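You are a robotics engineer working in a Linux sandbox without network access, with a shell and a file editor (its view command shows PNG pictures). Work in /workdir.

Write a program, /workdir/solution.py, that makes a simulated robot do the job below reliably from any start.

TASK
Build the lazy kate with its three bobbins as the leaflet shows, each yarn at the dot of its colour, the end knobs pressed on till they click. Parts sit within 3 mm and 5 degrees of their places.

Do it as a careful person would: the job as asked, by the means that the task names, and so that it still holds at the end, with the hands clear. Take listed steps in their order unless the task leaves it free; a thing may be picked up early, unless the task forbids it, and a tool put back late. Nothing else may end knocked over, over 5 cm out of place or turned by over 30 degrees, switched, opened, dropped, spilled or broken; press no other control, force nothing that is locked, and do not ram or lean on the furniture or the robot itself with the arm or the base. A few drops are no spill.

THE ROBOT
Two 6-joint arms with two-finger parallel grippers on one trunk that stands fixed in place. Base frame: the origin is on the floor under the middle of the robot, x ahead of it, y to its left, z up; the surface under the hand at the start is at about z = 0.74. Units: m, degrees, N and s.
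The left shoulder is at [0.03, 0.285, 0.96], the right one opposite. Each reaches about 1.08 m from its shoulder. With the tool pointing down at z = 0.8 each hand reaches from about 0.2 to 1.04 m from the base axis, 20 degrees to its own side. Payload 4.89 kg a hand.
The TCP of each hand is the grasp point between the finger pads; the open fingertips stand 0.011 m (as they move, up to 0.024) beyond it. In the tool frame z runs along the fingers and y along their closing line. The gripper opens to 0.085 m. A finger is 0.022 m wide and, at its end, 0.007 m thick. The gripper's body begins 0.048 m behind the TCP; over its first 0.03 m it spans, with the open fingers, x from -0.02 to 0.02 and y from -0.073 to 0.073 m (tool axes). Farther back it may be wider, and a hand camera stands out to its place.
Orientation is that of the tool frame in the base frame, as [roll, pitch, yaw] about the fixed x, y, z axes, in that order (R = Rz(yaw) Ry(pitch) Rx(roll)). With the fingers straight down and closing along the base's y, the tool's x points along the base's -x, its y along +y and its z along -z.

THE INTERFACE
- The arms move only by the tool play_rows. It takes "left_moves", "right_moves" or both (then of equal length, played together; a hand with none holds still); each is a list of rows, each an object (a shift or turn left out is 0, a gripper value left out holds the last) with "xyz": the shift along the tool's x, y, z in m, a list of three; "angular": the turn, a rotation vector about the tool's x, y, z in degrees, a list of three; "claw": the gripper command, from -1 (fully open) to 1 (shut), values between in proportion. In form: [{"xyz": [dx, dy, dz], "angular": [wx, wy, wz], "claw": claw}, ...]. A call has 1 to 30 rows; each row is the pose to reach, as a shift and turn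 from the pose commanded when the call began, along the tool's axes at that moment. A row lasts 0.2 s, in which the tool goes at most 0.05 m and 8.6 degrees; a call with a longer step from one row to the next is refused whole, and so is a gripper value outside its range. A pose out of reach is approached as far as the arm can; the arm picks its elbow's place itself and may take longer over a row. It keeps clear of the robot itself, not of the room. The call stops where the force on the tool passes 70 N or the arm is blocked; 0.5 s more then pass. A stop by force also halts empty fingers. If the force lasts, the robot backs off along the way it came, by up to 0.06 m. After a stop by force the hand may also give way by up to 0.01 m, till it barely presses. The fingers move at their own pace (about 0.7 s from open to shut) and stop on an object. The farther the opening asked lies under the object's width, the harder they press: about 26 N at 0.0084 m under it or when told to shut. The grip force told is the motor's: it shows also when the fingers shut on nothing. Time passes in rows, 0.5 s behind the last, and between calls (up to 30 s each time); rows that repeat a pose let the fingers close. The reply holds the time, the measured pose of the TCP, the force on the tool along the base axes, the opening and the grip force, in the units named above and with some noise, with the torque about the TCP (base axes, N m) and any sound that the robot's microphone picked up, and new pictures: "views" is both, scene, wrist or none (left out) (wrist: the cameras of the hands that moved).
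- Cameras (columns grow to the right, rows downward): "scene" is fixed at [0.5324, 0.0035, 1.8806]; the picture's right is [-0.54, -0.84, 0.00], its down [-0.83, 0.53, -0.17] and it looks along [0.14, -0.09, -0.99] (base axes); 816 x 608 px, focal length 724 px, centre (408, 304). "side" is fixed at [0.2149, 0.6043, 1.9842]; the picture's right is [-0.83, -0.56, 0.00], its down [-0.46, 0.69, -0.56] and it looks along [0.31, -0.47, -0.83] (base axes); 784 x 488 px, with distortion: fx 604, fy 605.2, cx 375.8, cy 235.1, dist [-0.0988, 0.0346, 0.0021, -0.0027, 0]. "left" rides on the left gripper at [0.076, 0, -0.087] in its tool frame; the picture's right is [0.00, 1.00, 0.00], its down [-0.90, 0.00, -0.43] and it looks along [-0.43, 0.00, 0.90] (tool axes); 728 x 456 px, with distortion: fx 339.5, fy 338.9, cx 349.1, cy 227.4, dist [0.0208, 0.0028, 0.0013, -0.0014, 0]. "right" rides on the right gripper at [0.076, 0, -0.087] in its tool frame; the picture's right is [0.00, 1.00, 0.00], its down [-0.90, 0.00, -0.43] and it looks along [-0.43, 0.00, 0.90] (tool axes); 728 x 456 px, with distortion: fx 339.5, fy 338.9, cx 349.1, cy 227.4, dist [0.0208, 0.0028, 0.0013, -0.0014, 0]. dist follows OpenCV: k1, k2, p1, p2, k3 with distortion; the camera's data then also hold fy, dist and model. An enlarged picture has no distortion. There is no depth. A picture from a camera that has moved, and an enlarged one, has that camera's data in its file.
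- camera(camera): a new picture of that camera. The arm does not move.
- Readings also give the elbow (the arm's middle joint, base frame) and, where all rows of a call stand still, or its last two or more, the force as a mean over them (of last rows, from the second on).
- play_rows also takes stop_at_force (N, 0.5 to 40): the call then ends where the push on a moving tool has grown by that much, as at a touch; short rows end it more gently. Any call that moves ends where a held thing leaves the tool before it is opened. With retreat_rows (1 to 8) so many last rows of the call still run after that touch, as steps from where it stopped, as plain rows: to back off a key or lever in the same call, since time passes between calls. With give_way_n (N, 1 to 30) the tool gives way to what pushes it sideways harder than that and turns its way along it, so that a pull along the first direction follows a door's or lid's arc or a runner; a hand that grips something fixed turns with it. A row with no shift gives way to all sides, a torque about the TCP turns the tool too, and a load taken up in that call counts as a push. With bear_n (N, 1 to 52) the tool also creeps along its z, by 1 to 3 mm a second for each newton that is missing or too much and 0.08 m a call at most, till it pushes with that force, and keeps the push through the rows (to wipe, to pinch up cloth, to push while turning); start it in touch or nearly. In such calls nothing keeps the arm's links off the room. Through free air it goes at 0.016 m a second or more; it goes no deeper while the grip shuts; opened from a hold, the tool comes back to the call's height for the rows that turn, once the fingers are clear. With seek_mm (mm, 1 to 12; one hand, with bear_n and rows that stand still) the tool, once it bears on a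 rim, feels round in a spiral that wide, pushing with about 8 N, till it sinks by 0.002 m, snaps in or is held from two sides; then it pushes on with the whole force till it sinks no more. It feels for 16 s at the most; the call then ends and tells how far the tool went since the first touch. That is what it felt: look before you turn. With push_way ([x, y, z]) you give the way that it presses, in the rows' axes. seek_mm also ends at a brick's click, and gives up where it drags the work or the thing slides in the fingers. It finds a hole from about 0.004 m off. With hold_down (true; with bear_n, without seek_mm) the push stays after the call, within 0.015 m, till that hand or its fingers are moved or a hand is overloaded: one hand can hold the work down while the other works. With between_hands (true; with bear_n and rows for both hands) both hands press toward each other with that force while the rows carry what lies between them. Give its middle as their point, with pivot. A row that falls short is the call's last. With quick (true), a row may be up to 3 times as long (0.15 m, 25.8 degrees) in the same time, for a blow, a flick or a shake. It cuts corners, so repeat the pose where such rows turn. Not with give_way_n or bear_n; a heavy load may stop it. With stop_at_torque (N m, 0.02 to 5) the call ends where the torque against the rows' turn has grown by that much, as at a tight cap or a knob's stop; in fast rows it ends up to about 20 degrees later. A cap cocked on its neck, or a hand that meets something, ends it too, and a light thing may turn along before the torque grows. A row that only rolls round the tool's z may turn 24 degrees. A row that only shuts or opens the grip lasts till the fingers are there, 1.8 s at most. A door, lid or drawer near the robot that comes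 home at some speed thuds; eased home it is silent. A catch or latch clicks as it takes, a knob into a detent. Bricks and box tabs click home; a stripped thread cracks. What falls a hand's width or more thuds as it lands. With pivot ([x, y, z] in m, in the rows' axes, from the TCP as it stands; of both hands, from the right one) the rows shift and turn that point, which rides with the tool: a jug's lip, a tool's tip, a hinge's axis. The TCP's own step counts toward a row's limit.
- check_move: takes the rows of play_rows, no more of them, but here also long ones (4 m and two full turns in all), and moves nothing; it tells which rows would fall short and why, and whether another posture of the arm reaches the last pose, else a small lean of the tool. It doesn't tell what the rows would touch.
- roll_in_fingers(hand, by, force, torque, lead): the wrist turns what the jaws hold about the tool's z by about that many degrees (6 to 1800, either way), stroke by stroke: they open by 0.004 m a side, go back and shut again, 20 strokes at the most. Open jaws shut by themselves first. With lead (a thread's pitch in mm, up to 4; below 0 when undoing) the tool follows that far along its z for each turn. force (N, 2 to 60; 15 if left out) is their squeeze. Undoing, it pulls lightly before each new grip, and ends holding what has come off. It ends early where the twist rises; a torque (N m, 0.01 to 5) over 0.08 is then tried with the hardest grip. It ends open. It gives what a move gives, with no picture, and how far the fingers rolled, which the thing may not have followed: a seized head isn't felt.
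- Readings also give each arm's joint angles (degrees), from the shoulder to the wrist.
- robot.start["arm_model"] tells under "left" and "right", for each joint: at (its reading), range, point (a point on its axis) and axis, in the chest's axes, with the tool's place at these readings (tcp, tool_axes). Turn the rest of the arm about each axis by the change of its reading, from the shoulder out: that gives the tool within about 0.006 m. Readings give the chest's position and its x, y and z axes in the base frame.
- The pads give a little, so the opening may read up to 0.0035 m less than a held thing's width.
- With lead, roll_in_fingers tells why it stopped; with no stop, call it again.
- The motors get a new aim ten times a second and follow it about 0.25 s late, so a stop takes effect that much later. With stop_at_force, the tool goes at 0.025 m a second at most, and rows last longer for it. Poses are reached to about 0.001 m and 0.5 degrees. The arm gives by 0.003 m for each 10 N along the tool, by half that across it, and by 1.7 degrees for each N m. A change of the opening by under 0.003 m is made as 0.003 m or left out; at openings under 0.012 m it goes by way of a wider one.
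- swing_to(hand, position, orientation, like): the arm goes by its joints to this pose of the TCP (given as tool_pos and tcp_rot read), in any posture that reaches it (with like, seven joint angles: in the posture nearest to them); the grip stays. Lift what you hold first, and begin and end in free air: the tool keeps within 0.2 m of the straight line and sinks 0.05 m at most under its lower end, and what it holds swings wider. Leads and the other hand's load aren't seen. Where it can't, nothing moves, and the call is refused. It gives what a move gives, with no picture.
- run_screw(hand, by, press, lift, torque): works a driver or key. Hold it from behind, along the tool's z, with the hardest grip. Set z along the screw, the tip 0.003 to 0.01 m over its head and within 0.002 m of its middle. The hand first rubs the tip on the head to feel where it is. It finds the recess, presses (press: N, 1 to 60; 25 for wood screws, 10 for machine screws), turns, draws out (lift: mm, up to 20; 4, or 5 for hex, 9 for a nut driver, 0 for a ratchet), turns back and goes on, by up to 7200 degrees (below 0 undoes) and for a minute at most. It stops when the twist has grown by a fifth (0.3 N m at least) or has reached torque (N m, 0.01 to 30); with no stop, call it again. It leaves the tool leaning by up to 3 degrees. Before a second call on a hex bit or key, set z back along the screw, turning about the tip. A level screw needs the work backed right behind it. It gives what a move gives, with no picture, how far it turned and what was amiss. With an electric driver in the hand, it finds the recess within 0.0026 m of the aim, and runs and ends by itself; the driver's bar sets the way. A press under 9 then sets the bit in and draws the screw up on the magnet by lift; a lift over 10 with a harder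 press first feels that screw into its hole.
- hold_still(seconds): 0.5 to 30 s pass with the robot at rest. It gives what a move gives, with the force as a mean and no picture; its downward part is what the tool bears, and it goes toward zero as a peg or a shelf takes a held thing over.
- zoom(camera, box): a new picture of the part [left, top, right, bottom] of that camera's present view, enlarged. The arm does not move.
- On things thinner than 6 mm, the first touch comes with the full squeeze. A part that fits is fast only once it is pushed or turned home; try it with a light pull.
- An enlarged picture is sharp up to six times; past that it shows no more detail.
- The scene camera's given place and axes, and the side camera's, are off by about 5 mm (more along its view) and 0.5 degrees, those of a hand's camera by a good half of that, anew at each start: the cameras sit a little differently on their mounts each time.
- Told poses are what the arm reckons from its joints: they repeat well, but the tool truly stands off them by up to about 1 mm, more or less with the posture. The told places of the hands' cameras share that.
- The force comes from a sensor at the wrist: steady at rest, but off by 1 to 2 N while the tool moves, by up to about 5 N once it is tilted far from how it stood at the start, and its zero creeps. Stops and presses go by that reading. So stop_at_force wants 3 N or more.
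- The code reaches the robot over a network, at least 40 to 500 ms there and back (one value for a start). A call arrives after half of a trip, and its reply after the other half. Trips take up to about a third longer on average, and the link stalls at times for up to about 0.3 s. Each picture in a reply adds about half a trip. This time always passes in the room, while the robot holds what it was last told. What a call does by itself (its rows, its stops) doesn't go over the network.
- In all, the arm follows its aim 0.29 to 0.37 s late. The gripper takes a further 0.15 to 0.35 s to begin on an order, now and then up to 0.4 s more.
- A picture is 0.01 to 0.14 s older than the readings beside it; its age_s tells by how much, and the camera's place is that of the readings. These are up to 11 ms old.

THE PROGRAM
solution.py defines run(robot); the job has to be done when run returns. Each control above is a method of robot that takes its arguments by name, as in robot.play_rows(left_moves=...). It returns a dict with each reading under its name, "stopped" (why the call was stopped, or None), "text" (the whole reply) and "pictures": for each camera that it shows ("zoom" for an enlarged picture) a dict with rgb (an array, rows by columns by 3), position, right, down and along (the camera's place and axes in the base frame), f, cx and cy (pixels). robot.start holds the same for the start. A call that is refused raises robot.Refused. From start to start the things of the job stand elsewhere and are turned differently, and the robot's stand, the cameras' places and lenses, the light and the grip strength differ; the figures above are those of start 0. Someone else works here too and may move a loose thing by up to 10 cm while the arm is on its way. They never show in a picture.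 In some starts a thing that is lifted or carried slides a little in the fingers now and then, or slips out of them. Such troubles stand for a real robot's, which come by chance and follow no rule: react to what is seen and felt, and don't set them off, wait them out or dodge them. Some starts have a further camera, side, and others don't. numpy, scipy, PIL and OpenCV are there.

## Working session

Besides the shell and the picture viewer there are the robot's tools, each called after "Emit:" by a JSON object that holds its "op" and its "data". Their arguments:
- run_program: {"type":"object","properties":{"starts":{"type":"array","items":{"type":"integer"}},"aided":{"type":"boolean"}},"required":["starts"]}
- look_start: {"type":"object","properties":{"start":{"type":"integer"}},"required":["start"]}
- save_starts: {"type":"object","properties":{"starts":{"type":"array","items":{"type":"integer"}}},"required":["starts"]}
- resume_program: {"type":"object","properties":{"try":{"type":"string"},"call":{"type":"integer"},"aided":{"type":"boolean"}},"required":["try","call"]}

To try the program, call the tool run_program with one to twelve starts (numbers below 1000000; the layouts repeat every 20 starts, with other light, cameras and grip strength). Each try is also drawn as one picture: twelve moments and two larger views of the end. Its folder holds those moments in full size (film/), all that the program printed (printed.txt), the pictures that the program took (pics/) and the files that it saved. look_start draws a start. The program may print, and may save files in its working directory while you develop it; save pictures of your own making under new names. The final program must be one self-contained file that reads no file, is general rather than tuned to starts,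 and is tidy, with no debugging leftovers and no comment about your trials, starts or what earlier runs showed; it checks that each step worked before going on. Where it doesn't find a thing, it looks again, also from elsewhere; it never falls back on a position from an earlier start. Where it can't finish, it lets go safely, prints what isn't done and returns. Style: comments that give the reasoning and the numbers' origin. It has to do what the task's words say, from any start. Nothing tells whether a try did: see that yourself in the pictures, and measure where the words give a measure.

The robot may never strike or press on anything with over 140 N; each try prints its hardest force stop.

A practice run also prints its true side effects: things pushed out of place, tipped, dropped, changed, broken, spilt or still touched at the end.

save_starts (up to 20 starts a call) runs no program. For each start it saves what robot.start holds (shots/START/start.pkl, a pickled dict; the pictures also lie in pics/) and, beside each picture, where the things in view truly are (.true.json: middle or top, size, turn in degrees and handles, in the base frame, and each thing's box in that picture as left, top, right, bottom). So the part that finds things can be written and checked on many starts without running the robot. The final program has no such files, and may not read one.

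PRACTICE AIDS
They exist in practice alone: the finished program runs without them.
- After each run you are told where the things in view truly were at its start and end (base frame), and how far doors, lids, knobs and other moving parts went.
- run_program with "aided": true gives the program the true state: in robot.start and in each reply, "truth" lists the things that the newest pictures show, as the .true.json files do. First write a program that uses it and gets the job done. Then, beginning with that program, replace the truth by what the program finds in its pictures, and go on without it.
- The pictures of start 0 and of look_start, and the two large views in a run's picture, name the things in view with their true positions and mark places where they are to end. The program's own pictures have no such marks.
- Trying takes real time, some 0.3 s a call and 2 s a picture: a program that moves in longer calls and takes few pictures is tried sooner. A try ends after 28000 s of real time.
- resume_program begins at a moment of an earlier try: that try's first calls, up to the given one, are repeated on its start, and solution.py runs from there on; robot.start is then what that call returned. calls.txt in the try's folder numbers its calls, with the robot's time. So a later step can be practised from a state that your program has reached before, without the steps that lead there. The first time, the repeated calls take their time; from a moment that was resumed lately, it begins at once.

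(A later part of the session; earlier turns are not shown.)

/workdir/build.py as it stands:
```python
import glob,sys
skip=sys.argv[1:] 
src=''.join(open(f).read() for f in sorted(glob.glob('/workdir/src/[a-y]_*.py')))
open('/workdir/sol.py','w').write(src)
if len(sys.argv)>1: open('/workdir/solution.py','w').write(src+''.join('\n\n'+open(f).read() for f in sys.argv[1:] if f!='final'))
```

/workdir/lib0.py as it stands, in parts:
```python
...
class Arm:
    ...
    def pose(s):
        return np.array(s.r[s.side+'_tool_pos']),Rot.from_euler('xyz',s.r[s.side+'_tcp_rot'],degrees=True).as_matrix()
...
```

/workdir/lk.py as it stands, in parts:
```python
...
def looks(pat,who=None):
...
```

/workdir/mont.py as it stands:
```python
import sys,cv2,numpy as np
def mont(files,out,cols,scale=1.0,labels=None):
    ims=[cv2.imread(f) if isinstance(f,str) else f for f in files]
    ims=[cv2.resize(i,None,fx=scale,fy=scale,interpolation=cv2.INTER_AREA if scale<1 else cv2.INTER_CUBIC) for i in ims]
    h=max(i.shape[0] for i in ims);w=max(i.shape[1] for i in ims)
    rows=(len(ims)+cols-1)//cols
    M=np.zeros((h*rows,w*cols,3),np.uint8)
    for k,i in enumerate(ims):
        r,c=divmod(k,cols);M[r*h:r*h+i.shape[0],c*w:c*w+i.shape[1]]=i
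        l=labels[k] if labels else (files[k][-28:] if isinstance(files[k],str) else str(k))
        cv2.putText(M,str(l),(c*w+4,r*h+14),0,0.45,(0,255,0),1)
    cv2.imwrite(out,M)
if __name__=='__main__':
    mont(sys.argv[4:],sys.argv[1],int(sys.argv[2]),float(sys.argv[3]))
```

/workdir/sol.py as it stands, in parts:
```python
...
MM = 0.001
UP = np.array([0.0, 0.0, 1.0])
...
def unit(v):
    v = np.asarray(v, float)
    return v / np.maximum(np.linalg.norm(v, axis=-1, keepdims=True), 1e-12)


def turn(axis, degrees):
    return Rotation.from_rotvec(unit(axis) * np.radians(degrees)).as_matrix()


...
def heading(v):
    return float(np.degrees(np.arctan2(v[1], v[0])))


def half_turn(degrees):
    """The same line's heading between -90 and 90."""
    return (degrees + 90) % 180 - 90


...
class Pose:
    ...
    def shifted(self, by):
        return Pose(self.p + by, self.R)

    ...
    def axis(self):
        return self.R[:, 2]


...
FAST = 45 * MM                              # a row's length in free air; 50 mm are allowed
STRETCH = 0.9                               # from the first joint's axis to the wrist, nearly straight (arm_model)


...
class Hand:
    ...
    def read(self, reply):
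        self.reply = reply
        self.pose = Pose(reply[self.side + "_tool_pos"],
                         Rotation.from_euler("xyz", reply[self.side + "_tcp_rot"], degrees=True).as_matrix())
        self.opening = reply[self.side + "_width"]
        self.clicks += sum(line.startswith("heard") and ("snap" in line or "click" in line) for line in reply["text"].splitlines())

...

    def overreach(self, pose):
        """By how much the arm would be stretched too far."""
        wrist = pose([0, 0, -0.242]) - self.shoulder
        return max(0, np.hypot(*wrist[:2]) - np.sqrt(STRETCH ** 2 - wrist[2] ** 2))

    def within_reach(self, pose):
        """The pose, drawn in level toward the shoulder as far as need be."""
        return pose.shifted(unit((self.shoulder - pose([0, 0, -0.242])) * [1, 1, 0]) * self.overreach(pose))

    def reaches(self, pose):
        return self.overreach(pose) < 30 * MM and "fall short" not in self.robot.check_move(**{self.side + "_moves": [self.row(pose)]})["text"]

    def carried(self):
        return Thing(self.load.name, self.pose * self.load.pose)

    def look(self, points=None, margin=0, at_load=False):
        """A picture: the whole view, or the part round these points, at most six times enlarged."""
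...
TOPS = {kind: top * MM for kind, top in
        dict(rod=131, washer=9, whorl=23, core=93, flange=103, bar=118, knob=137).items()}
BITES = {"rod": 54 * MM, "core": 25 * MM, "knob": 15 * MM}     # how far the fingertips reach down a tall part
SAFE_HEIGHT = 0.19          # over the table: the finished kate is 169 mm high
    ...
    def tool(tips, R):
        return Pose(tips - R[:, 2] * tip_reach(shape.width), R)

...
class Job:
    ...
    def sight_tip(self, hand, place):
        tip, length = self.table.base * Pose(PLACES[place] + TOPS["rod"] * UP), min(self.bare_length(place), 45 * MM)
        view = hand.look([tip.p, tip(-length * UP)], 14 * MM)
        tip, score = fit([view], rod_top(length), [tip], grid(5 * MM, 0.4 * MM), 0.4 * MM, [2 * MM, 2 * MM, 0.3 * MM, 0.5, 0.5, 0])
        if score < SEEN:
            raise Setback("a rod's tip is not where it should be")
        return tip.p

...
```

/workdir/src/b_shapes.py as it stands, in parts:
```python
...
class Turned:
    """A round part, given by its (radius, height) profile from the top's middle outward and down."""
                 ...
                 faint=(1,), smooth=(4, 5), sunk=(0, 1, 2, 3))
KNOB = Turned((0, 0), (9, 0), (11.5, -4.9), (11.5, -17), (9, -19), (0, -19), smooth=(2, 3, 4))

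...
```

View /workdir/v/a.png

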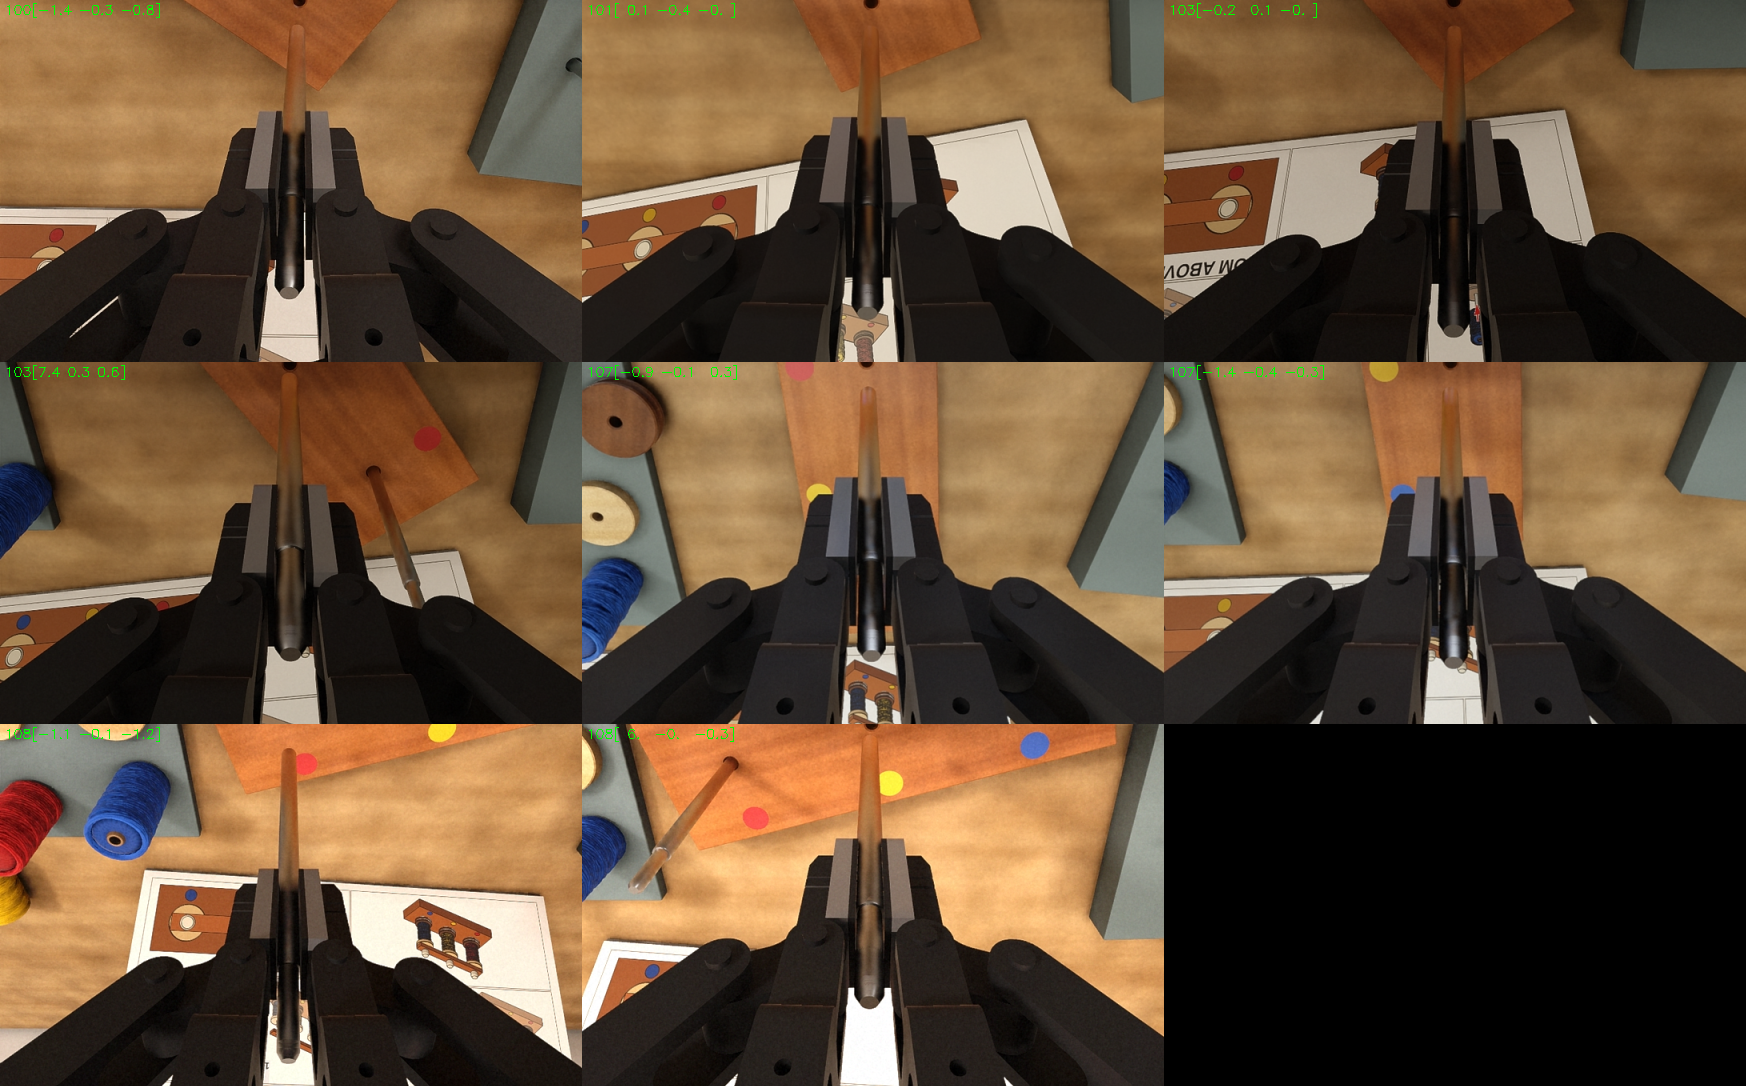

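```bash
cd /workdir && for s in 103 108; do grep -n -A14 "TRUTH steel rod d \[ *[67]\." runs/010_start$s/log.txt | cut -c1-220 | head -40; echo; done; grep -h "lower depth" runs/010_start10[0-7]/log.txt | head -30 | paste - - - 
```

```text
84:    TRUTH steel rod d [7.4 0.3 0.6] tilt 0
85-    fit gauge 0.47 [0.6488 0.0009 0.9719] d [-0.1  0.2 -7.8] lean [0.3 0. ] n1 0.0s
86-    gauge [  0.3   0.2 -22.4] [-0.2  0. ]
87-    look sight_base call 54
88-    fit sight_base 0.55 [0.6485 0.0007 0.772 ] d [0.1 0.1 0. ] lean [-0. -0.] n3 0.1s
89-   l 99.4 lower [0.6489 0.0004 0.9136] e [0.1 0.1 0.3] [-0.3 -0.1 -0.2] F [0.5, 0.1, 0.2] w 0.0079  
90-   l 100.7 line_up [0.6489 0.0004 0.9117] e [ 0.4 -0.  -0. ] [ 0.1 -0.   0.2] F [0.1, 0.1, -0.5] w 0.0079  
91-   l 101.9 line_up [0.6488 0.0004 0.9097] e [-0.6 -0.3 -0. ] [ 0.2 -0.  -0.2] F [0.8, 0.3, 0.0] w 0.0079  
92-   l 103.1 line_up [0.6491 0.0005 0.9077] e [ 0.1  0.2 -0.2] [-0.2 -0.1 -0.3] F [-0.5, -0.1, -0.2] w 0.0079  
93-   l 104.3 line_up [0.6489 0.0004 0.9056] e [ 0.1  0.2 -0.2] [-0.4 -0.1  0.2] F [-0.3, 0.3, -0.3] w 0.0079  
94-   l 107.2 lower [0.649  0.0005 0.8778] e [-0.1 -0.1 17.7] [-0.2 -0.1  0.1] F [0.5, 0.1, 0.9] w 0.0079 {'stop_at_force': 7} ["stopped in row 10 (left hand): the force on the tool changed by as much as was asked; the c
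95-!! lower the rod did not go in
96-!! add the rod did not go in
97-   l 110.6 fly [0.6785 0.0007 1.102 ] e [ 0.3 -0.9 -0.1] [ 0.2  0.1 -0.1] F [-0.3, 0.0, -1.0] w 0.0079 {'opening': None} 
98-    look look_round call 62
--
105:    TRUTH steel rod d [ 7.2 -0.2 -7.2] tilt 0
106-    fit gauge 0.44 [ 0.6494 -0.0004  0.9793] d [-0.  -0.3  0.5] lean [ 0.2 -0.3] n1 0.0s
107-    gauge [  0.4  -0.  -22.9] [-0.2  0. ]
108-    look sight_base call 66
109-    fit sight_base 0.55 [0.6489 0.0006 0.772 ] d [-0.1  0.1  0. ] lean [ 0. -0.] n3 0.1s
110-   l 117.2 lower [0.6493 0.0007 0.9131] e [ 0.6  0.  -0.1] [0.3 0.2 0.1] F [0.2, 0.3, 0.2] w 0.0079  
111-   l 118.4 line_up [0.6491 0.0007 0.9111] e [-0.3 -0.1 -0.3] [-0.1  0.2 -0.4] F [0.3, 0.2, -0.1] w 0.0079  
112-   l 119.7 line_up [0.6493 0.0007 0.909 ] e [ 0.4 -0.  -0.6] [-0.1 -0.3 -0. ] F [0.1, 0.3, -0.5] w 0.0079  
113-   l 120.9 line_up [0.6492 0.0007 0.9067] e [-0.3 -0.3  0.4] [-0.2  0.   0.1] F [0.5, 0.2, -0.5] w 0.0079  
114-   l 122.1 line_up [0.6494 0.0008 0.9049] e [ 0.2 -0.1  0.1] [0.2 0.2 0.1] F [-0.1, -0.1, -0.5] w 0.0079  
115-   l 125.0 lower [0.6495 0.0008 0.8771] e [ 0.3 -0.4 18.3] [0.1 0.1 0.1] F [0.2, 0.5, 0.6] w 0.0079 {'stop_at_force': 7} ["stopped in row 10 (left hand): the force on the tool changed by as much as was asked; the com
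116-!! lower the rod did not go in
117-!! add the rod did not go in

86:    TRUTH steel rod d [ 6.  -0.  -0.3] tilt 0
87-    fit gauge 0.48 [ 0.733  -0.0649  0.9724] d [-0.1 -1.  -6.3] lean [0.  0.1] n1 0.0s
88-    gauge [ -0.6  -1.  -24.7] [-0.1  0. ]
89-    look sight_base call 56
90-    fit sight_base 0.59 [ 0.7333 -0.0634  0.7712] d [0.3 0.2 0. ] lean [-0. -0.] n3 0.1s
91-   l 98.6 lower [ 0.7327 -0.0623  0.9105] e [ 0.4 -0.2  0.5] [-0.1  0.  -0.1] F [0.2, 0.1, -1.4] w 0.0081  
92-   l 99.8 line_up [ 0.7326 -0.0623  0.9087] e [ 0.6 -0.5 -0.1] [-0.1 -0.   0.4] F [0.3, 0.1, -1.0] w 0.0081  
93-   l 100.9 line_up [ 0.7325 -0.0622  0.9067] e [ 0.8  0.5 -0.4] [-0.1  0.   0. ] F [-0.6, 0.0, -0.5] w 0.0081  
94-   l 102.0 line_up [ 0.7325 -0.0624  0.9045] e [-0.3  0.  -0.1] [-0.2  0.  -0.1] F [-0.3, -0.1, -0.5] w 0.0081  
95-   l 103.2 line_up [ 0.7327 -0.0624  0.9025] e [ 0.4 -0.3 -0.4] [-0.2  0.  -0.1] F [-0.1, -0.1, -0.3] w 0.0081  
96-   l 106.0 lower [ 0.7329 -0.0625  0.8747] e [-0.1  0.  18.3] [-0.1  0.  -0.1] F [0.1, -0.1, 0.0] w 0.0081 {'stop_at_force': 7} ["stopped in row 11 (left hand): the force on the tool changed by as much as was asked; t
97-!! lower the rod did not go in
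98-!! add the rod did not go in
99-   l 109.5 fly [ 0.7311 -0.0412  1.1012] e [ 0.4 -0.9  0.2] [0.3 0.1 0.1] F [0.1, -0.3, -1.4] w 0.0081 {'opening': None} 
100-    look look_round call 64
--
107:    TRUTH steel rod d [ 6.8  1.1 -6.8] tilt 0
108-    fit gauge 0.46 [ 0.7334 -0.0631  0.9782] d [-0.   0.3 -0. ] lean [-0.3 -0.3] n1 0.0s
109-    gauge [ -0.6  -0.7 -24.7] [-0.1 -0. ]
110-    look sight_base call 68
111-    fit sight_base 0.58 [ 0.7335 -0.0633  0.7712] d [ 0.2  0.  -0. ] lean [ 0. -0.] n3 0.1s
112-   l 115.6 lower [ 0.733  -0.0626  0.9105] e [-0.3 -0.1  0.3] [-0.1  0.3 -0.2] F [0.2, 0.1, -0.5] w 0.0081  
113-   l 116.7 line_up [ 0.733  -0.0626  0.9086] e [-0.2 -0.1 -0.8] [ 0.2 -0.1  0.2] F [-0.4, -0.7, -0.8] w 0.0081  
114-   l 117.8 line_up [ 0.7331 -0.0626  0.9063] e [ 0.2 -0.5  0. ] [ 0.2 -0.2  0.4] F [0.1, -0.1, -1.0] w 0.0081  
115-   l 119.0 line_up [ 0.7329 -0.0624  0.9043] e [0.5 0.3 0.1] [-0.1  0.3 -0.1] F [-0.5, 0.0, -0.8] w 0.0081  
116-   l 121.7 lower [ 0.7331 -0.0623  0.8745] e [-0.1  0.4 18.6] [-0.1  0.2 -0. ] F [0.2, -0.4, -0.3] w 0.0081 {'stop_at_force': 7} ["stopped in row 10 (left hand): the force on the tool changed by as much as was asked;
117-!! lower the rod did not go in
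118-!! add the rod did not go in

    lower depth 22.1 of 24.0 off [-0.1  1.1]	    lower depth 21.9 of 24.0 off [-0.2  0.1]	    lower depth 22.0 of 24.0 off [-0.1  0.1]
    lower depth 70.2 of 70.0 off [-0.2 -0.1]	    lower depth 68.1 of 68.0 off [-0.2 -0.4]	    lower depth 68.6 of 68.0 off [ 0.5 -0.1]
    lower depth 67.0 of 67.0 off [ 0.4 -0.2]	    lower depth 66.9 of 67.0 off [-1.1  0.1]	    lower depth 66.5 of 67.0 off [ 0. -0.]
    lower depth 107.6 of 109.0 off [-0.2  0.4]	    lower depth 106.9 of 109.0 off [-0.3 -0.1]	    lower depth 107.2 of 109.0 off [-0.1  0.2]
    lower depth 38.2 of 39.0 off [-0.1  0.3]	    lower depth 38.0 of 39.0 off [-0.5  0.4]	    lower depth 38.5 of 39.0 off [-0.   0.4]
    lower depth 25.4 of 29.0 off [-0.5 -0.1]	    lower depth 11.3 of 14.0 off [-0.3  0.5]	    lower depth 11.1 of 14.0 off [-0.5  0.5]
    lower depth 10.9 of 14.0 off [-0.4 -0.3]	    lower depth 22.3 of 24.0 off [0.1 0.2]	    lower depth 22.5 of 24.0 off [0.  0.4]
    lower depth 22.2 of 24.0 off [0.4 0.1]	    lower depth 67.0 of 68.0 off [-0.8  0.1]	    lower depth 68.0 of 68.0 off [-0.3  0.1]
    lower depth 26.5 of 70.0 off [-0.9  0.1]	    lower depth 67.8 of 67.0 off [-0.2  0.1]	    lower depth 67.3 of 67.0 off [-0.6  0.1]
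    lower depth 67.1 of 67.0 off [0.3 0.3]	    lower depth 109.0 of 109.0 off [-1.   0.1]	    lower depth 108.3 of 109.0 off [-0.2  0.3]
```

```bash
cd /workdir && for s in 100 102 104 105 106 107 109 110 111; do echo "-- $s"; grep -h "fit sight_tip" runs/010_start$s/log.txt | sed -E 's/.*sight_tip ([0-9.]+) .* d \[([^]]*)\].*/\1[\2]/' | tr -s ' ' | paste -sd' '; done; for s in 100 110; do awk '/== add \[.bar/{f=1} /== add \[.knob/{f=0} f' runs/010_start$s/log.txt | grep -v "options\|look \|line_up\|TRUTH" | cut -c1-170 | head -32; done
```

```text
-- 100
0.42[-0.7 0.9 0. ] 0.41[-0.5 0.3 -0. ] 0.46[-0.2 0.1 -0. ] 0.43[ 0.5 -0.3 0. ] 0.49[ 0.8 -0.5 -0. ] 0.45[ 1.5 -0.6 -0. ] 0.52[ 0.3 -0.1 -0. ] 0.53[ 1. -0.5 -0. ] 0.55[ 1.5 -0.8 0. ] 0.49[ 0.4 -0. -0. ] 0.54[ 0.7 -0.5 -0. ] 0.52[ 2.6 -1.3 0. ] 0.41[-1.7 -0.6 -0. ] 0.43[-0.5 -0.8 -0. ] 0.46[-0.7 0.7 -0. ] 0.45[-0.1 -0. 0. ] 0.49[ 1.2 -1.1 -0. ]
-- 102
0.39[0.2 1.2 0. ] 0.51[-0.1 1. -0. ] 0.45[-0.2 0.2 -0. ] 0.42[-0.1 0.3 0. ] 0.51[-0.2 -0.3 0. ] 0.45[ 0. -1. -0.] 0.47[-0. 0.1 0. ] 0.52[-0.1 -0.4 0. ] 0.52[-0.1 -1.1 0. ] 0.50[-0.1 -0.1 0. ] 0.55[-0. -0.3 -0. ] 0.58[-0.2 -0.7 0. ] 0.37[-0.4 1.2 -0. ] 0.57[-0.4 0.9 -0. ] 0.52[-0.1 0.8 -0. ] 0.52[-0.7 0.2 0. ]
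-- 104
0.52[-0.6 0.8 -0. ] 0.48[-0.4 0.4 -0. ] 0.43[-0.1 -0. -0. ] 0.51[-1. 0.1 -0. ] 0.46[-0.3 -0.5 -0. ] 0.42[ 0. -0.8 0. ] 0.55[-0.7 0.1 0. ] 0.50[-0.3 -0.6 0. ] 0.49[-0.1 -0.8 0. ] 0.55[-0.9 0.1 -0. ] 0.52[-0.3 -0.3 -0. ] 0.53[ 0.1 -0.2 -0. ] 0.44[-0.5 1. -0. ] 0.51[-1. 1. 0.] 0.52[-0.5 0.5 0. ] 0.54[-0.3 0.7 0. ]
-- 105
0.51[-1.1 -1.1 -0. ] 0.51[-0.8 -0.8 -0. ] 0.42[-0.4 -0.3 -0. ] 0.50[-2.1 -0.8 -0. ] 0.50[-1.7 -0.5 -0. ] 0.42[-1.4 -0.1 0. ] 0.56[-2.3 -0.9 0. ] 0.48[-1.8 0.1 0. ] 0.45[-1.6 0.3 0. ] 0.56[-2.4 -0.7 0. ] 0.53[-0.8 0.4 0. ] 0.50[-1.6 0.6 0. ] 0.45[-0.2 0.8 -0. ] 0.53[-1.2 -0.7 0. ] 0.53[-0.2 -0.1 0. ] 0.45[-0.2 -0. 0. ]
-- 106
0.51[-0.4 1.8 -0. ] 0.49[-0.8 1.1 -0. ] 0.35[-0.1 0.1 -0. ] 0.52[0.7 2.1 0. ] 0.50[0.4 1.6 0. ] 0.41[-0.1 0.6 0. ] 0.57[0.3 2.3 0. ] 0.37[0.7 0.5 0.1] 0.52[0.6 1.7 0. ] 0.55[0.6 2.2 0. ] 0.54[0.3 1.7 0. ] 0.50[-0. 1.2 0. ] 0.44[-0.6 1.7 -0. ] 0.55[-0.7 1.7 0. ] 0.55[-0.1 1.2 0. ] 0.35[ 0.1 0.3 -0. ]
-- 107
0.48[-0.2 -0.4 -0. ] 0.50[-0.2 0. -0. ] 0.40[-0.2 0. 0. ] 0.50[ 0.8 -1.2 0. ] 0.51[ 0.8 -0.8 0. ] 0.40[ 1. -0.7 0. ] 0.54[ 0.8 -1.2 0. ] 0.49[ 0.7 -0.9 0. ] 0.46[ 0.6 -0.7 0. ] 0.56[ 0.8 -1. 0. ] 0.56[ 0.5 -0.8 0. ] 0.51[ 1.9 -1. 0.1] 0.45[-0.5 0.3 -0. ] 0.51[-0.3 -0. 0. ] 0.51[0.2 0.2 0. ] 0.53[-0.1 0.2 0. ]
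-- 109
0.37[ 0.6 1. -0. ] 0.50[ 0.1 0.7 -0. ] 0.48[-0.2 0. -0. ] 0.46[1.9 2.4 0.1] 0.48[1. 2. 0.] 0.48[1.1 1.1 0. ] 0.45[1.2 2.1 0. ] 0.48[1.1 2. 0. ] 0.55[0.8 1.1 0. ] 0.47[1.5 2.3 0. ] 0.53[1.4 2.1 0. ] 0.56[-0. 2.2 0. ] 0.40[ 0.1 1.4 -0. ] 0.35[ 0.4 1.7 -0. ] 0.50[0.6 0.9 0. ] 0.53[0.1 0.2 0. ]
-- 110
0.45[ 0.5 1.5 -0. ] 0.53[ 0.4 0.7 -0. ] 0.48[ 0.1 0. -0. ] 0.39[1. 3.3 0. ] 0.49[1.2 2.5 0. ] 0.54[0.6 1.7 0. ] 0.53[1. 3.3 0. ] 0.49[0.8 2.3 0. ] 0.58[0.6 1.8 0. ] 0.49[2. 3.8 0. ] 0.52[1. 2.4 0. ] 0.58[0.4 1.5 0. ] 0.41[ 0.1 1.1 -0. ]
-- 111
0.46[-1.4 -1.4 -0. ] 0.47[-0.8 -1.4 -0. ] 0.51[-0. -0.1 -0. ] 0.43[-1.4 0.3 -0. ] 0.47[-0.8 -0.1 -0. ] 0.48[-0.1 0.1 -0. ] 0.45[-1.3 -0.1 0. ] 0.51[-0.5 -0.6 -0. ] 0.50[ 0.2 -0.1 -0. ] 0.51[-1.2 0.6 -0. ] 0.52[-1. 0. -0.] 0.56[0.6 0.8 0. ] 0.46[-1. -0.3 -0.1] 0.53[-1.7 -0.8 0. ] 0.49[-1.5 -1.2 0. ] 0.35[-0.3 -0.4 -0. ]
== add ['bar', 1]
   r 515.7 fly [ 0.33 -0.55  1.12] e [0.8 0.  1.1] [-0.1 -0.   0.2] F [-0.1, 0.7, -0.8] w 0.0683 {'opening': None} 
   l 519.4 fly [0.748  0.3932 0.9532] e [0.1 0.1 0. ] [-0.1 -0.1  0.2] F [0.5, -0.8, 0.8] w 0.0384 {'opening': np.float64(0.038000000000000006)} 
    fit locate 0.77 [0.7444 0.3954 0.7791] d [-11.4   3.7  27.6] lean [ 0.2 -0. ] n34 0.6s
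   l 522.8 hover_over [0.7444 0.3954 0.8136] e [-0.1  1.   0.8] [-0.1 -0.4 -0.1] F [-0.3, -0.9, 0.4] w 0.0384  
    fit locate 0.70 [0.7444 0.3954 0.779 ] d [-7.4  1.3 27.5] lean [0.2 0. ] n34 0.2s
   l 525.9 pick [0.7444 0.3954 0.7926] e [ 0.7 -0.1 -0.1] [-0.1 -0.4 -0.1] F [0.2, -1.4, 0.8] w 0.0384 {'stop_at_force': 8} 
   l 527.7 pick [0.7447 0.3954 0.7926] e [ 0.5  0.  -0.3] [ 0.3  0.4 -0.1] F [0.4, -0.9, 1.4] w 0.0258 {'opening': 0} 
    pick [ 0.8 -0.  13.3] [0.3 0. ]
   l 533.3 fly [ 0.6344 -0.0023  0.9578] e [0.5 0.1 0.7] [-0.2 -0.1  0.4] F [0.2, -1.2, -0.2] w 0.0258 {'opening': None} 
    fit gauge 0.59 [ 0.6341 -0.0025  0.9451] d [-0.3  0.4 -0.1] lean [-0.1  0.3] n1 0.0s
    fit gauge 0.37 [0.6369 0.0006 0.9394] d [ 2.5  3.5 -5.9] lean [0.1 0.5] n37 0.1s
    gauge [ 0.7  0.5 13.4] [0.2 0.1]
    fit sight_tip 0.41 [ 0.6508 -0.0368  0.9025] d [-1.7 -0.6 -0. ] lean [ 0.  -0.1] n1 0.1s
   l 536.3 lower [ 0.6516 -0.0365  0.9399] e [0.5 0.  0.2] [0.1 0.1 0.2] F [0.1, -1.3, 0.2] w 0.0258  
   l 545.2 lower [ 0.6513 -0.0366  0.899 ] e [ 1.   0.1 20.1] [-0.3  0.3  0.1] F [0.3, -1.1, -0.4] w 0.0258 {'stop_at_force': 7} ["stopped in row 12 (left hand): the forc
!! lower the bar did not go in
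!! add the bar did not go in
   l 548.0 fly [ 0.6825 -0.0362  1.1015] e [-1.9 -1.2  0.7] [ 0.3 -0.2 -0.4] F [0.3, -0.5, -0.2] w 0.0258 {'opening': None} 
    fit sight_base 0.52 [ 0.6515 -0.0357  0.7715] d [-1.   0.5 -0. ] lean [ 0. -0.] n3 0.1s
    look_round base [ 0.647 -0.032  0.755] 1.00 | rod [0.71  0.039 0.826] 1.00 | rod [ 0.651 -0.036  0.826] 1.00 | rod [ 0.593 -0.111  0.826] 1.00 | washer [0.71  0.039 0
== add ['bar', 1]
   l 552.1 fly [ 0.6339 -0.0022  0.9579] e [-0.5 -0.3  0.8] [ 0.4 -0.1 -0.1] F [0.6, -0.9, 0.4] w 0.0258 {'opening': None} 
    fit gauge 0.56 [ 0.6327 -0.0022  0.9458] d [0.1 0.5 0.5] lean [0.5 0.4] n1 0.0s
    fit gauge 0.59 [ 0.6342 -0.0005  0.9429] d [ 1.6  2.2 -2.4] lean [1.4 1.6] n37 0.1s
    gauge [ 0.2  0.7 12.9] [-0.9  0. ]
    fit sight_tip 0.43 [ 0.6509 -0.0366  0.9025] d [-0.5 -0.8 -0. ] lean [-0.2 -0.2] n1 0.0s
   l 555.2 lower [ 0.6515 -0.037   0.9393] e [-0.2  0.   0.5] [ 0.4 -0.2 -0.2] F [0.1, -1.7, 0.4] w 0.0258  
   l 560.0 lower [ 0.6514 -0.037   0.8981] e [ 0.3 -0.2  3.8] [ 0.4 -0.7 -0. ] F [0.5, -0.8, 6.6] w 0.0258 {'stop_at_force': 7} 
    lower depth 25.4 of 29.0 off [-0.5 -0.1]
   l 563.1 release [ 0.6515 -0.0371  0.9532] e [-0.4  0.5 -1.4] [ 0.1  0.  -0. ] F [0.6, -0.6, 0.4] w 0.0381 {'opening': np.float64(0.038000000000000006)} 
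   l 565.7 fly [ 0.6515 -0.0357  1.0032] e [-0.3  0.6 -0.2] [-0.2 -0.   0.1] F [0.2, -1.2, 0.4] w 0.0381 {'opening': None} 
== add ['bar', 1]
   r 513.3 fly [ 0.33 -0.55  1.12] e [-0.7  1.   0.3] [0.1 0.  0. ] F [0.7, 0.2, 0.3] w 0.0679 {'opening': None} 
   l 516.6 fly [0.6656 0.4729 0.9531] e [-0.6 -0.3 -0. ] [0.  0.3 0.1] F [-1.6, -0.8, 0.5] w 0.0382 {'opening': np.float64(0.038000000000000006)} 
    fit locate 0.79 [0.6649 0.4724 0.7791] d [-8.7 -2.4 27.7] lean [0.3 0. ] n34 0.6s
   l 520.0 hover_over [0.6649 0.4724 0.8136] e [-0.  -0.5  0.4] [0.1 0.2 0.1] F [-1.5, -1.1, 0.7] w 0.0382  
    fit locate 0.67 [0.6649 0.4723 0.7789] d [-7.9 -1.7 27.5] lean [ 0.2 -0. ] n34 0.2s
   l 523.1 pick [0.6649 0.4723 0.7925] e [-0.2  0.1 -0.1] [-0.3 -0.4  0. ] F [-0.2, -2.0, 1.6] w 0.0382 {'stop_at_force': 8} 
   l 524.9 pick [0.6648 0.4724 0.7925] e [-0.1  0.   0.1] [-0.1 -0.2  0. ] F [-0.6, -1.7, 1.2] w 0.0261 {'opening': 0} 
    pick [-0.1 -0.  13.7] [-0.3 -0. ]
   l 530.0 fly [0.7087 0.1252 0.9581] e [-0.2 -0.8 -0.3] [ 0.2  0.2 -0.1] F [-1.0, -1.5, 0.8] w 0.0261 {'opening': None} 
    fit gauge 0.52 [0.7083 0.1247 0.9438] d [-0.2  0.3 -0.3] lean [ 0.3 -0.4] n1 0.0s
    fit gauge 0.52 [0.7084 0.1247 0.9438] d [-0.2  0.3 -0.4] lean [ 0.4 -0.4] n37 0.1s
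    gauge [ 0.3  0.2 14. ] [-0.5 -0.1]
    fit sight_tip 0.41 [0.6803 0.1011 0.9024] d [ 0.1  1.1 -0. ] lean [ 0.1 -0. ] n1 0.0s
   l 533.1 lower [0.6804 0.1009 0.9404] e [-0.5 -0.2 -0.9] [ 0.  -0.2 -0.2] F [-0.5, -1.4, 0.8] w 0.0261  
   l 537.8 lower [0.6805 0.1009 0.8989] e [ 0.1 -0.1 21.1] [-0.1 -0.3 -0.2] F [-1.1, -1.0, 1.8] w 0.0261 {'stop_at_force': 7} ["stopped in row 13 (left hand): the force o
!! lower the bar did not go in
!! add the bar did not go in
   l 542.0 fly [0.7102 0.0999 1.1014] e [1.2 0.7 0.1] [-0.2  0.4 -0. ] F [-1.7, -0.8, -0.5] w 0.0261 {'opening': None} 
    fit sight_base 0.19 [0.6922 0.0947 0.7714] d [12.  -5.2  0. ] lean [-0.  0.] n3 0.1s
!! look_round the base is not where it was
```

```bash
cd /workdir && cat > t_a.py <<'E'
from lk import *
for s in range(100,112):
    L=open(f'runs/010_start{s}/log.txt').read()
    cal=[float(x) for x in re.findall(r'calibrate .*, (-?[\d.]+)\)\n',L)]
    tips=[[float(v) for v in m.split()] for m in re.findall(r'fit sight_tip [\d.]+ \[([^]]*)\]',L)]
    sides=re.findall(r'fit sight_tip.*\n   (\w) ',L)
    out=[]
    for k in range(0,min(12,len(tips)-2),3):
        P=np.array(tips[k:k+3]);i=np.argsort(P@turn(UP,cal[0])[:,0]);P=P[i]
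        out.append((''.join(sides[k:k+3]),round(half_turn(heading(P[2]-P[0])-cal[-1]),2),round(np.linalg.norm(P[2]-P[0])*1000,1),round(np.linalg.norm((P[0]+P[2])/2-P[1])*1000,1)))
    print(s,np.round(cal,2),[tuple(map(str,o)) for o in out])
E
python t_a.py | tr -d "'"; grep -n "!!" -B6 runs/010_start101/log.txt | cut -c1-330 | head -30
```

```text
100 [-127.26 -127.63] [(lll, 0.32, 190.2, 0.2), (rrr, 0.35, 189.7, 0.3), (rrr, 0.52, 189.7, 0.1), (rrr, 0.82, 189.7, 0.8)]
101 [-156.68 -156.73] [(lll, -0.2, 190.1, 0.5), (rrr, -0.19, 190.8, 0.1)]
102 [170.02 169.72] [(lll, 0.26, 190.2, 0.4), (rrr, 0.35, 189.7, 0.2), (rrr, 0.3, 189.9, 0.1), (rrr, 0.12, 190.0, 0.1)]
103 [-142.73 -142.89] []
104 [24.53 24.83] [(lll, -0.25, 190.1, 0.1), (rrr, -0.37, 190.5, 0.2), (rrr, -0.32, 190.1, 0.3), (rrr, -0.17, 190.8, 0.2)]
105 [-39.27 -39.55] [(lll, 0.28, 190.0, 0.1), (rrr, 0.28, 190.0, 0.1), (rrr, 0.35, 189.7, 0.4), (rrr, 0.43, 189.9, 1.2)]
106 [-9.83 -9.85] [(lll, -0.18, 190.6, 0.5), (rrr, -0.21, 189.4, 0.3), (rrr, -0.21, 190.6, 0.3), (rrr, -0.05, 189.5, 0.0)]
107 [4.58 4.46] [(lll, 0.37, 190.1, 0.2), (rrr, 0.4, 190.2, 0.2), (rrr, 0.41, 189.8, 0.1), (rrr, 0.22, 191.0, 0.8)]
108 [106.42 106.43] []
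109 [155.19 155.5 ] [(lll, 0.12, 190.4, 0.1), (rrr, 0.16, 190.2, 0.6), (rrr, 0.08, 189.9, 0.5), (rrr, -0.01, 191.4, 0.7)]
110 [155.   154.82] [(lll, 0.25, 189.8, 0.2), (rrr, 0.29, 189.6, 0.4), (rrr, 0.25, 189.8, 0.3), (rrr, 0.6, 190.6, 0.3)]
111 [-84.96 -84.34] [(llr, -0.12, 188.8, 0.7), (rrr, -0.23, 190.3, 0.2), (rrr, -0.14, 190.2, 0.5), (rrr, -0.04, 190.0, 1.0)]
218-    fit locate 0.58 [ 0.5732 -0.1785  0.7653] d [-0.5 -0.8 -1.3] lean [ 0.3 -0.1] n1 0.0s
219-    options right yaw -0 lean 0 rating 0.0 gap 9.0
220-   r 190.3 hover_over [ 0.5732 -0.1785  0.794 ] e [-0.4  0.5  0.6] [ 0.1 -0.1  0.3] F [0.0, 0.4, 0.3] w 0.068  
221-    look pick call 130
222-    fit locate -0.01 [ 0.5732 -0.1786  0.766 ] d [ 0.3 -0.1 -0.6] lean [-0.2  0.1] n1 0.1s
223-    fit locate -0.00 [ 0.5692 -0.1782  0.7733] d [-2.4 -1.   2. ] lean [-25.8   5.3] n36 0.3s
224:!! pick the whorl is not where it was
225:!! add the whorl is not where it was
--
393-   r 334.6 put_down [ 0.7396 -0.3     0.7746] e [ 0.4 -0.   6.5] [-0.   0.1 -0.2] F [-0.2, 0.3, 0.6] w 0.0403 {'stop_at_force': 4} ["stopped in row 9 (right hand): the force on the tool changed by as much as was asked; the commanded pose now lies on the row's line, as far along as the tool go"]
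394-   r 337.4 release [ 0.74   -0.3     0.9543] e [-1.2  0.2  0.4] [0. 0. 0.] F [-0.2, 0.2, -0.5] w 0.0544 {'opening': np.float64(0.054400000000000004)} 
395-    options left yaw 0 lean 20 rating 25.5 gap 41.4
396-    options right yaw 0 lean 45 rating 0.0 gap 50.0
397-    options right yaw 0 lean 45 rating 0.0 gap 50.0
398-   r 339.5 fly [ 0.7586 -0.3     0.9543] e [-2.2 -0.6 -0.8] [-0.1 -3.3  0. ] F [-0.6, 0.1, 0.5] w 0.0544 {'opening': np.float64(0.054400000000000004)} 
399:!! pick the right arm did not arrive: None
400:!! add the right arm did not arrive: None
--
402-    look_round base [0.637 0.096 0.757] 1.00 | rod [0.726 0.128 0.828] 1.00 | rod [0.639 0.091 0.828] 1.00 | rod [0.552 0.053 0.828] 1.00 | washer [0.726 0.128 0.777] 1.00 | washer [0.639 0.091 0.777] 1.00 | washer [0.552 0.053 0.777] 1.00 | whorl [0.726 0.128 0.789] 1.00 | whorl [0.639 0.091 0.789] 1.00 | whorl [0.552 0.053
403-== add ['yellow core', 1]
404-    options left yaw 0 lean 20 rating 24.8 gap 40.3
405-    options right yaw 0 lean 45 rating 0.0 gap 48.8
406-    options right yaw 0 lean 45 rating 0.0 gap 48.8
407-   r 349.6 fly [ 0.7577 -0.2986  0.9543] e [-11.2  -5.    4.1] [ 0.3 -1.   0.1] F [-0.4, -0.4, 0.3] w 0.0544 {'opening': np.float64(0.054400000000000004)} 
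408:!! pick the right arm did not arrive: None
409:!! add the right arm did not arrive: None
```

```bash
cd /workdir && cat dv.py | head -40; cat > t_a.py <<'E'
from lk import *
ims=[];lab=[]
for l in looks('010_start10[0245]',['gauge','pick','confirm','sight_tip']):
    T=l['T']
    if l['who']=='gauge' and l['L'].name=='knob' and len(ims)<6:
        ims.append(cv2.imread(l['file']));lab.append(l['run']+' gauge')
    if l['who']=='gauge' and l['L'].name=='knob': print([t for t in l['truth'] if 'knob' in t['name']][:1])
C=[l for l in looks('010_start10[024]',['confirm'])]
for r in ('100','102','104'):
    c=[l for l in C if l['run']==r][-1];ims.append(cv2.imread(c['file']));lab.append(r+' confirm')
mont(ims,'v/a.png',3,0.8,lab)
E
python t_a.py | head -4
```

```text
import numpy as np, cv2, json, pickle
from scipy.spatial.transform import Rotation as Rot
np.set_printoptions(precision=4,suppress=True,linewidth=200)
def loadpic(f):
    d=json.load(open(f.replace('.png','.json')));d['rgb']=cv2.imread(f)[:,:,::-1].copy();return d
class V:
    def __init__(s,d):
        s.rgb=d['rgb'];s.C=np.array(d['position'],float);s.A=np.array([d['right'],d['down'],d['along']],float).T
        s.f=np.array([d['f'],d.get('fy',d['f'])]);s.c=np.array([d['cx'],d['cy']]);s.dist=d.get('dist')
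    def proj(s,P):
        q=(np.asarray(P)-s.C)@s.A;x=q[...,0]/q[...,2];y=q[...,1]/q[...,2]
        if s.dist is not None:
            k1,k2,p1,p2,k3=s.dist;r=x*x+y*y;g=1+r*(k1+r*(k2+r*k3))
            x,y=x*g+2*p1*x*y+p2*(r+2*x*x),y*g+p1*(r+2*y*y)+2*p2*x*y
        return np.stack([x,y],-1)*s.f+s.c
    def plane(s,uv,z):
        d=s.A@np.r_[(np.array(uv)-s.c)/s.f,1];return s.C+d*(z-s.C[2])/d[2]
    def ortho(s,c,half,res,ex=(1,0,0),ey=(0,1,0)):
        g=np.arange(-half,half+1e-9,res);X,Y=np.meshgrid(g,g)
        uv=s.proj(np.array(c)+X[...,None]*np.array(ex)+Y[...,None]*np.array(ey)).astype(np.float32)
        return cv2.remap(s.rgb,uv[...,0],uv[...,1],cv2.INTER_CUBIC)
import glob,re
def truth(s):
    T={}
    for f in glob.glob(f'/workdir/shots/{s%20}/pics/*.true.json'):
        for t in json.load(open(f))['things']: T[(t['name'],tuple(t['centre']))]=t
    return list(T.values())
def draw(view,items,crop=None,k=1):
    im=cv2.resize(view.rgb[:,:,::-1].astype(np.uint8),None,fx=k,fy=k,interpolation=cv2.INTER_CUBIC);allp=[]
    for shape,pose in items:
        _,px,_=view.edges_of(shape,pose);allp.append(px)
        for u in px: cv2.circle(im,tuple(int(round(x*16)) for x in (u+0.5)*k-0.5),10,(0,255,0),-1,cv2.LINE_AA,4)
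    if crop and len(np.concatenate(allp)):
        a=np.concatenate(allp)*k;lo=np.maximum(a.min(0)-crop,0).astype(int);hi=(a.max(0)+crop).astype(int);im=im[lo[1]:hi[1],lo[0]:hi[0]]
    return im
[{'name': 'end knob', 'centre': [0.744, 0.039, 0.943], 'size': [0.023, 0.023, 0.022], 'yaw': -99.0, 'tilt': 0, 'foot_top_z': [0.932, 0.955]}]
[{'name': 'end knob', 'centre': [0.711, 0.04, 0.902], 'size': [0.023, 0.023, 0.022], 'yaw': -99.0, 'tilt': 0, 'foot_top_z': [0.891, 0.913]}]
[{'name': 'end knob', 'centre': [0.71, 0.04, 0.902], 'size': [0.023, 0.023, 0.022], 'yaw': -99.0, 'tilt': 0, 'foot_top_z': [0.891, 0.913]}]
[]
```

View /workdir/v/a.png

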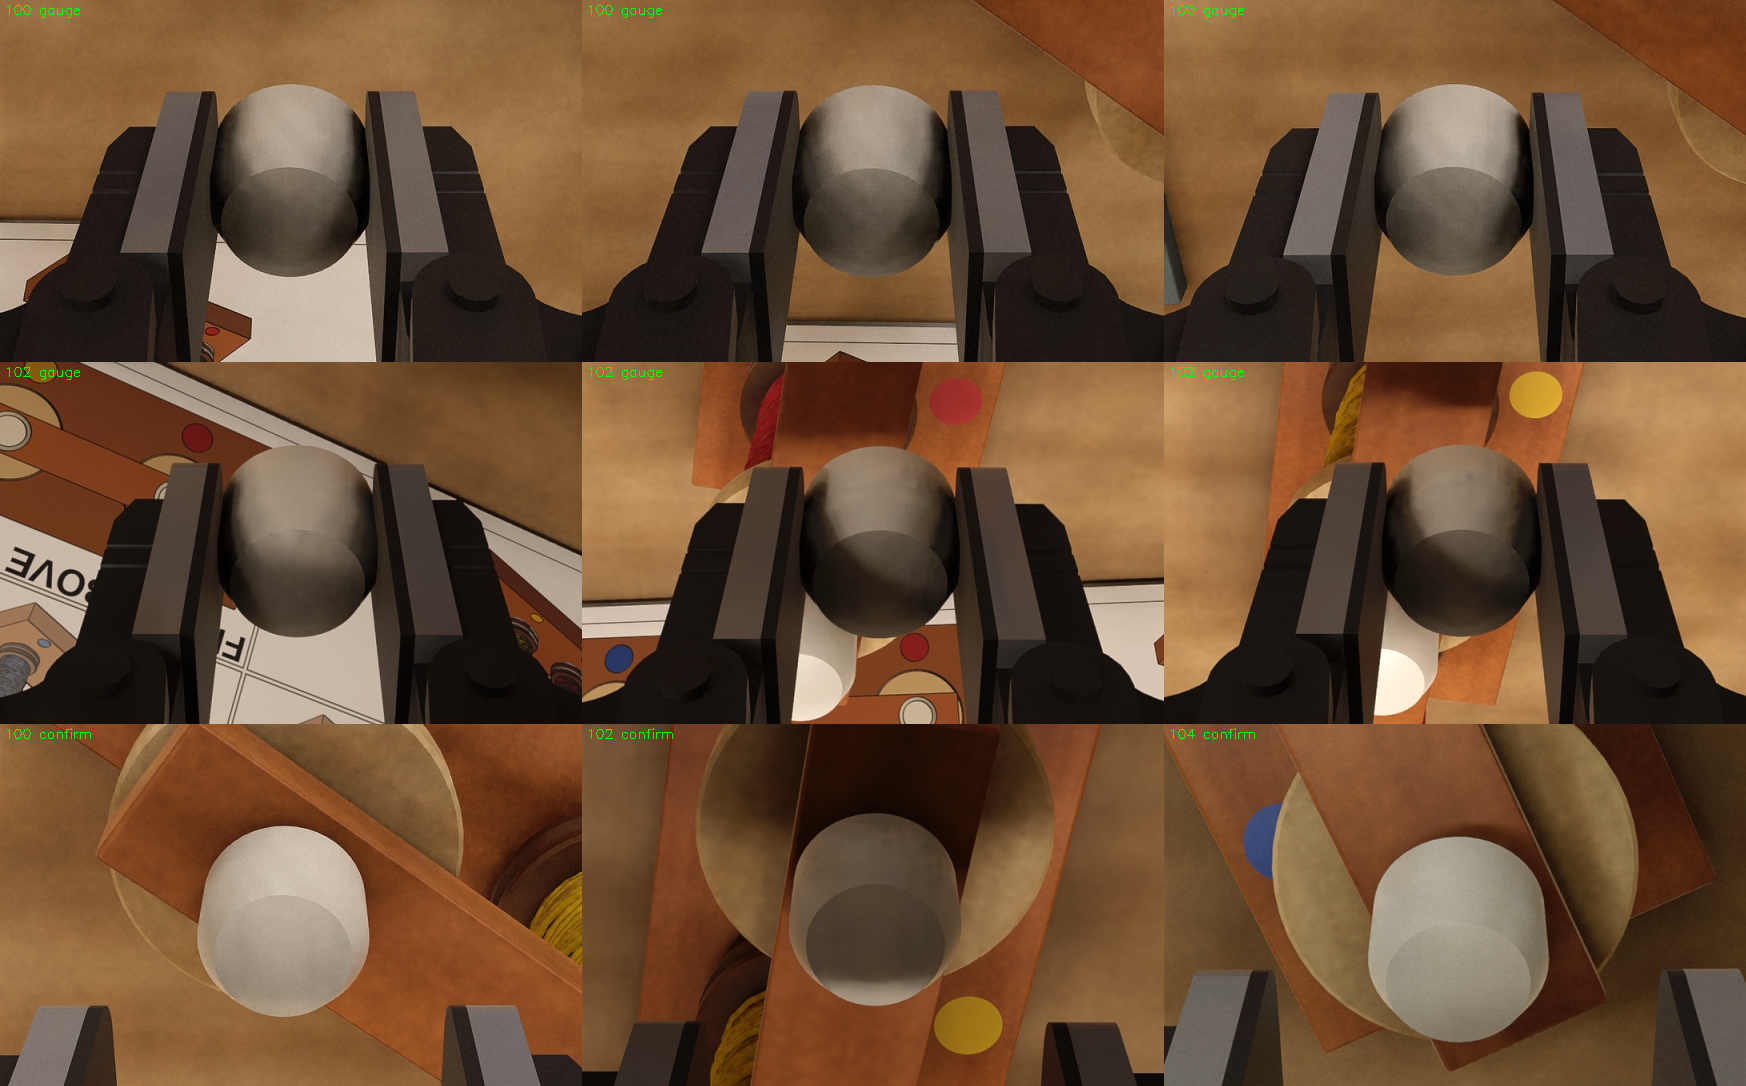

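```bash
cd /workdir && cp -r src src_010 && python - <<'E'
import re
def sub(f,a,b):
    s=open(f).read();assert s.count(a)==1,(f,a,s.count(a));open(f,'w').write(s.replace(a,b))
sub('src/b_shapes.py',"KNOB = Turned((0, 0), (9, 0), (11.5, -4.9), (11.5, -17), (9, -19), (0, -19), smooth=(2, 3, 4))",
"KNOB = Turned((0, 0), (9, -3), (11.5, -7.9), (11.5, -20), (9, -22), (0, -22), smooth=(2, 3, 4))")
sub('src/f_job.py',"bar=118, knob=137","bar=118, knob=141")
sub('src/f_job.py','"knob": 15 * MM}','"knob": 18 * MM}')
sub('src/e_hand.py',"STRETCH = 0.9                               # from the first joint's axis to the wrist, nearly straight (arm_model)\n",
"STRETCH = 0.79                              # from the second joint to the fourth; 0.817 with a straight elbow (arm_model)\n")
s=open('src/e_hand.py').read()
a=s.index('    def overreach');b=s.index('    def reaches')
s=s[:a]+'''    def overreach(self, pose):
        """By how much the arm would be stretched too far. The lengths are those of arm_model.

        The arm folds in an upright plane that passes 134 mm inside the wrist, and the 100 mm link
        between its fourth joint and the wrist lies in that plane, square to the tool."""
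        wrist = pose([0, 0, -0.242]) - self.shoulder
        ahead = np.sqrt(max(wrist[0] ** 2 + wrist[1] ** 2 - 0.134 ** 2, 1e-6))
        way = turn(UP, heading(wrist) + self.outward * np.degrees(np.arctan2(0.134, ahead)))[:, 0]
        link = 0.1 * unit([-pose.axis[2], pose.axis @ way])
        return max(0, ahead - link[0] - np.sqrt(max(STRETCH ** 2 - (wrist[2] - link[1]) ** 2, 0)))

    def within_reach(self, pose):
        """The pose, drawn in level toward the shoulder as far as need be."""
        return pose.shifted(unit((self.shoulder - pose([0, 0, -0.242])) * [1, 1, 0]) * self.overreach(pose))

'''+s[b:]
open('src/e_hand.py','w').write(s)
E
python build.py src/z_log.py; cat > t_a.py <<'E'
from sol import *
import pickle
np.set_printoptions(precision=4,suppress=True,linewidth=200)
st=pickle.load(open('shots/0/start.pkl','rb'))
class R: start=st
for side in ('left','right'):
    M=st['arm_model'][side];J=M['joints'] if 'joints' in M else M
    if side=='left': print({k:(v if k!='joints' else v) for k,v in M.items()})
E
python t_a.py
```

```text
{'at': [12.6, 3.41, 0.0, 94.66, 98.08, 90.0, 12.63], 'range': [[-170.0, 170.0], [-95.0, 112.0], [0.0, 0.0], [2.0, 164.0], [-66.0, 273.0], [-170.0, 170.0], [-175.0, 175.0]], 'point': [[0.06, 0.42, 0.0], [0.0299, 0.2853, 0.0], [0.0299, 0.2853, 0.0], [0.0831, 0.4077, 0.4242], [0.4619, 0.323, 0.3692], [0.4342, 0.1991, 0.3692], [0.5318, 0.1773, 0.2693]], 'axis': [[0.0, 0.0, -1.0], [0.2181, 0.9759, 0.0], [0.0, 0.0, 0.0], [0.2181, 0.9759, 0.0], [-0.2181, -0.9759, 0.0], [0.9759, -0.2181, 0.0002], [-0.0003, 0.0, 1.0]], 'slides': [False, False, False, False, False, False, False], 'tcp': [0.5319, 0.1773, 0.1272], 'tool_axes': [[-1.0, -0.0007, -0.0003], [-0.0007, 1.0, 0.0], [0.0003, 0.0, -1.0]]}
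```

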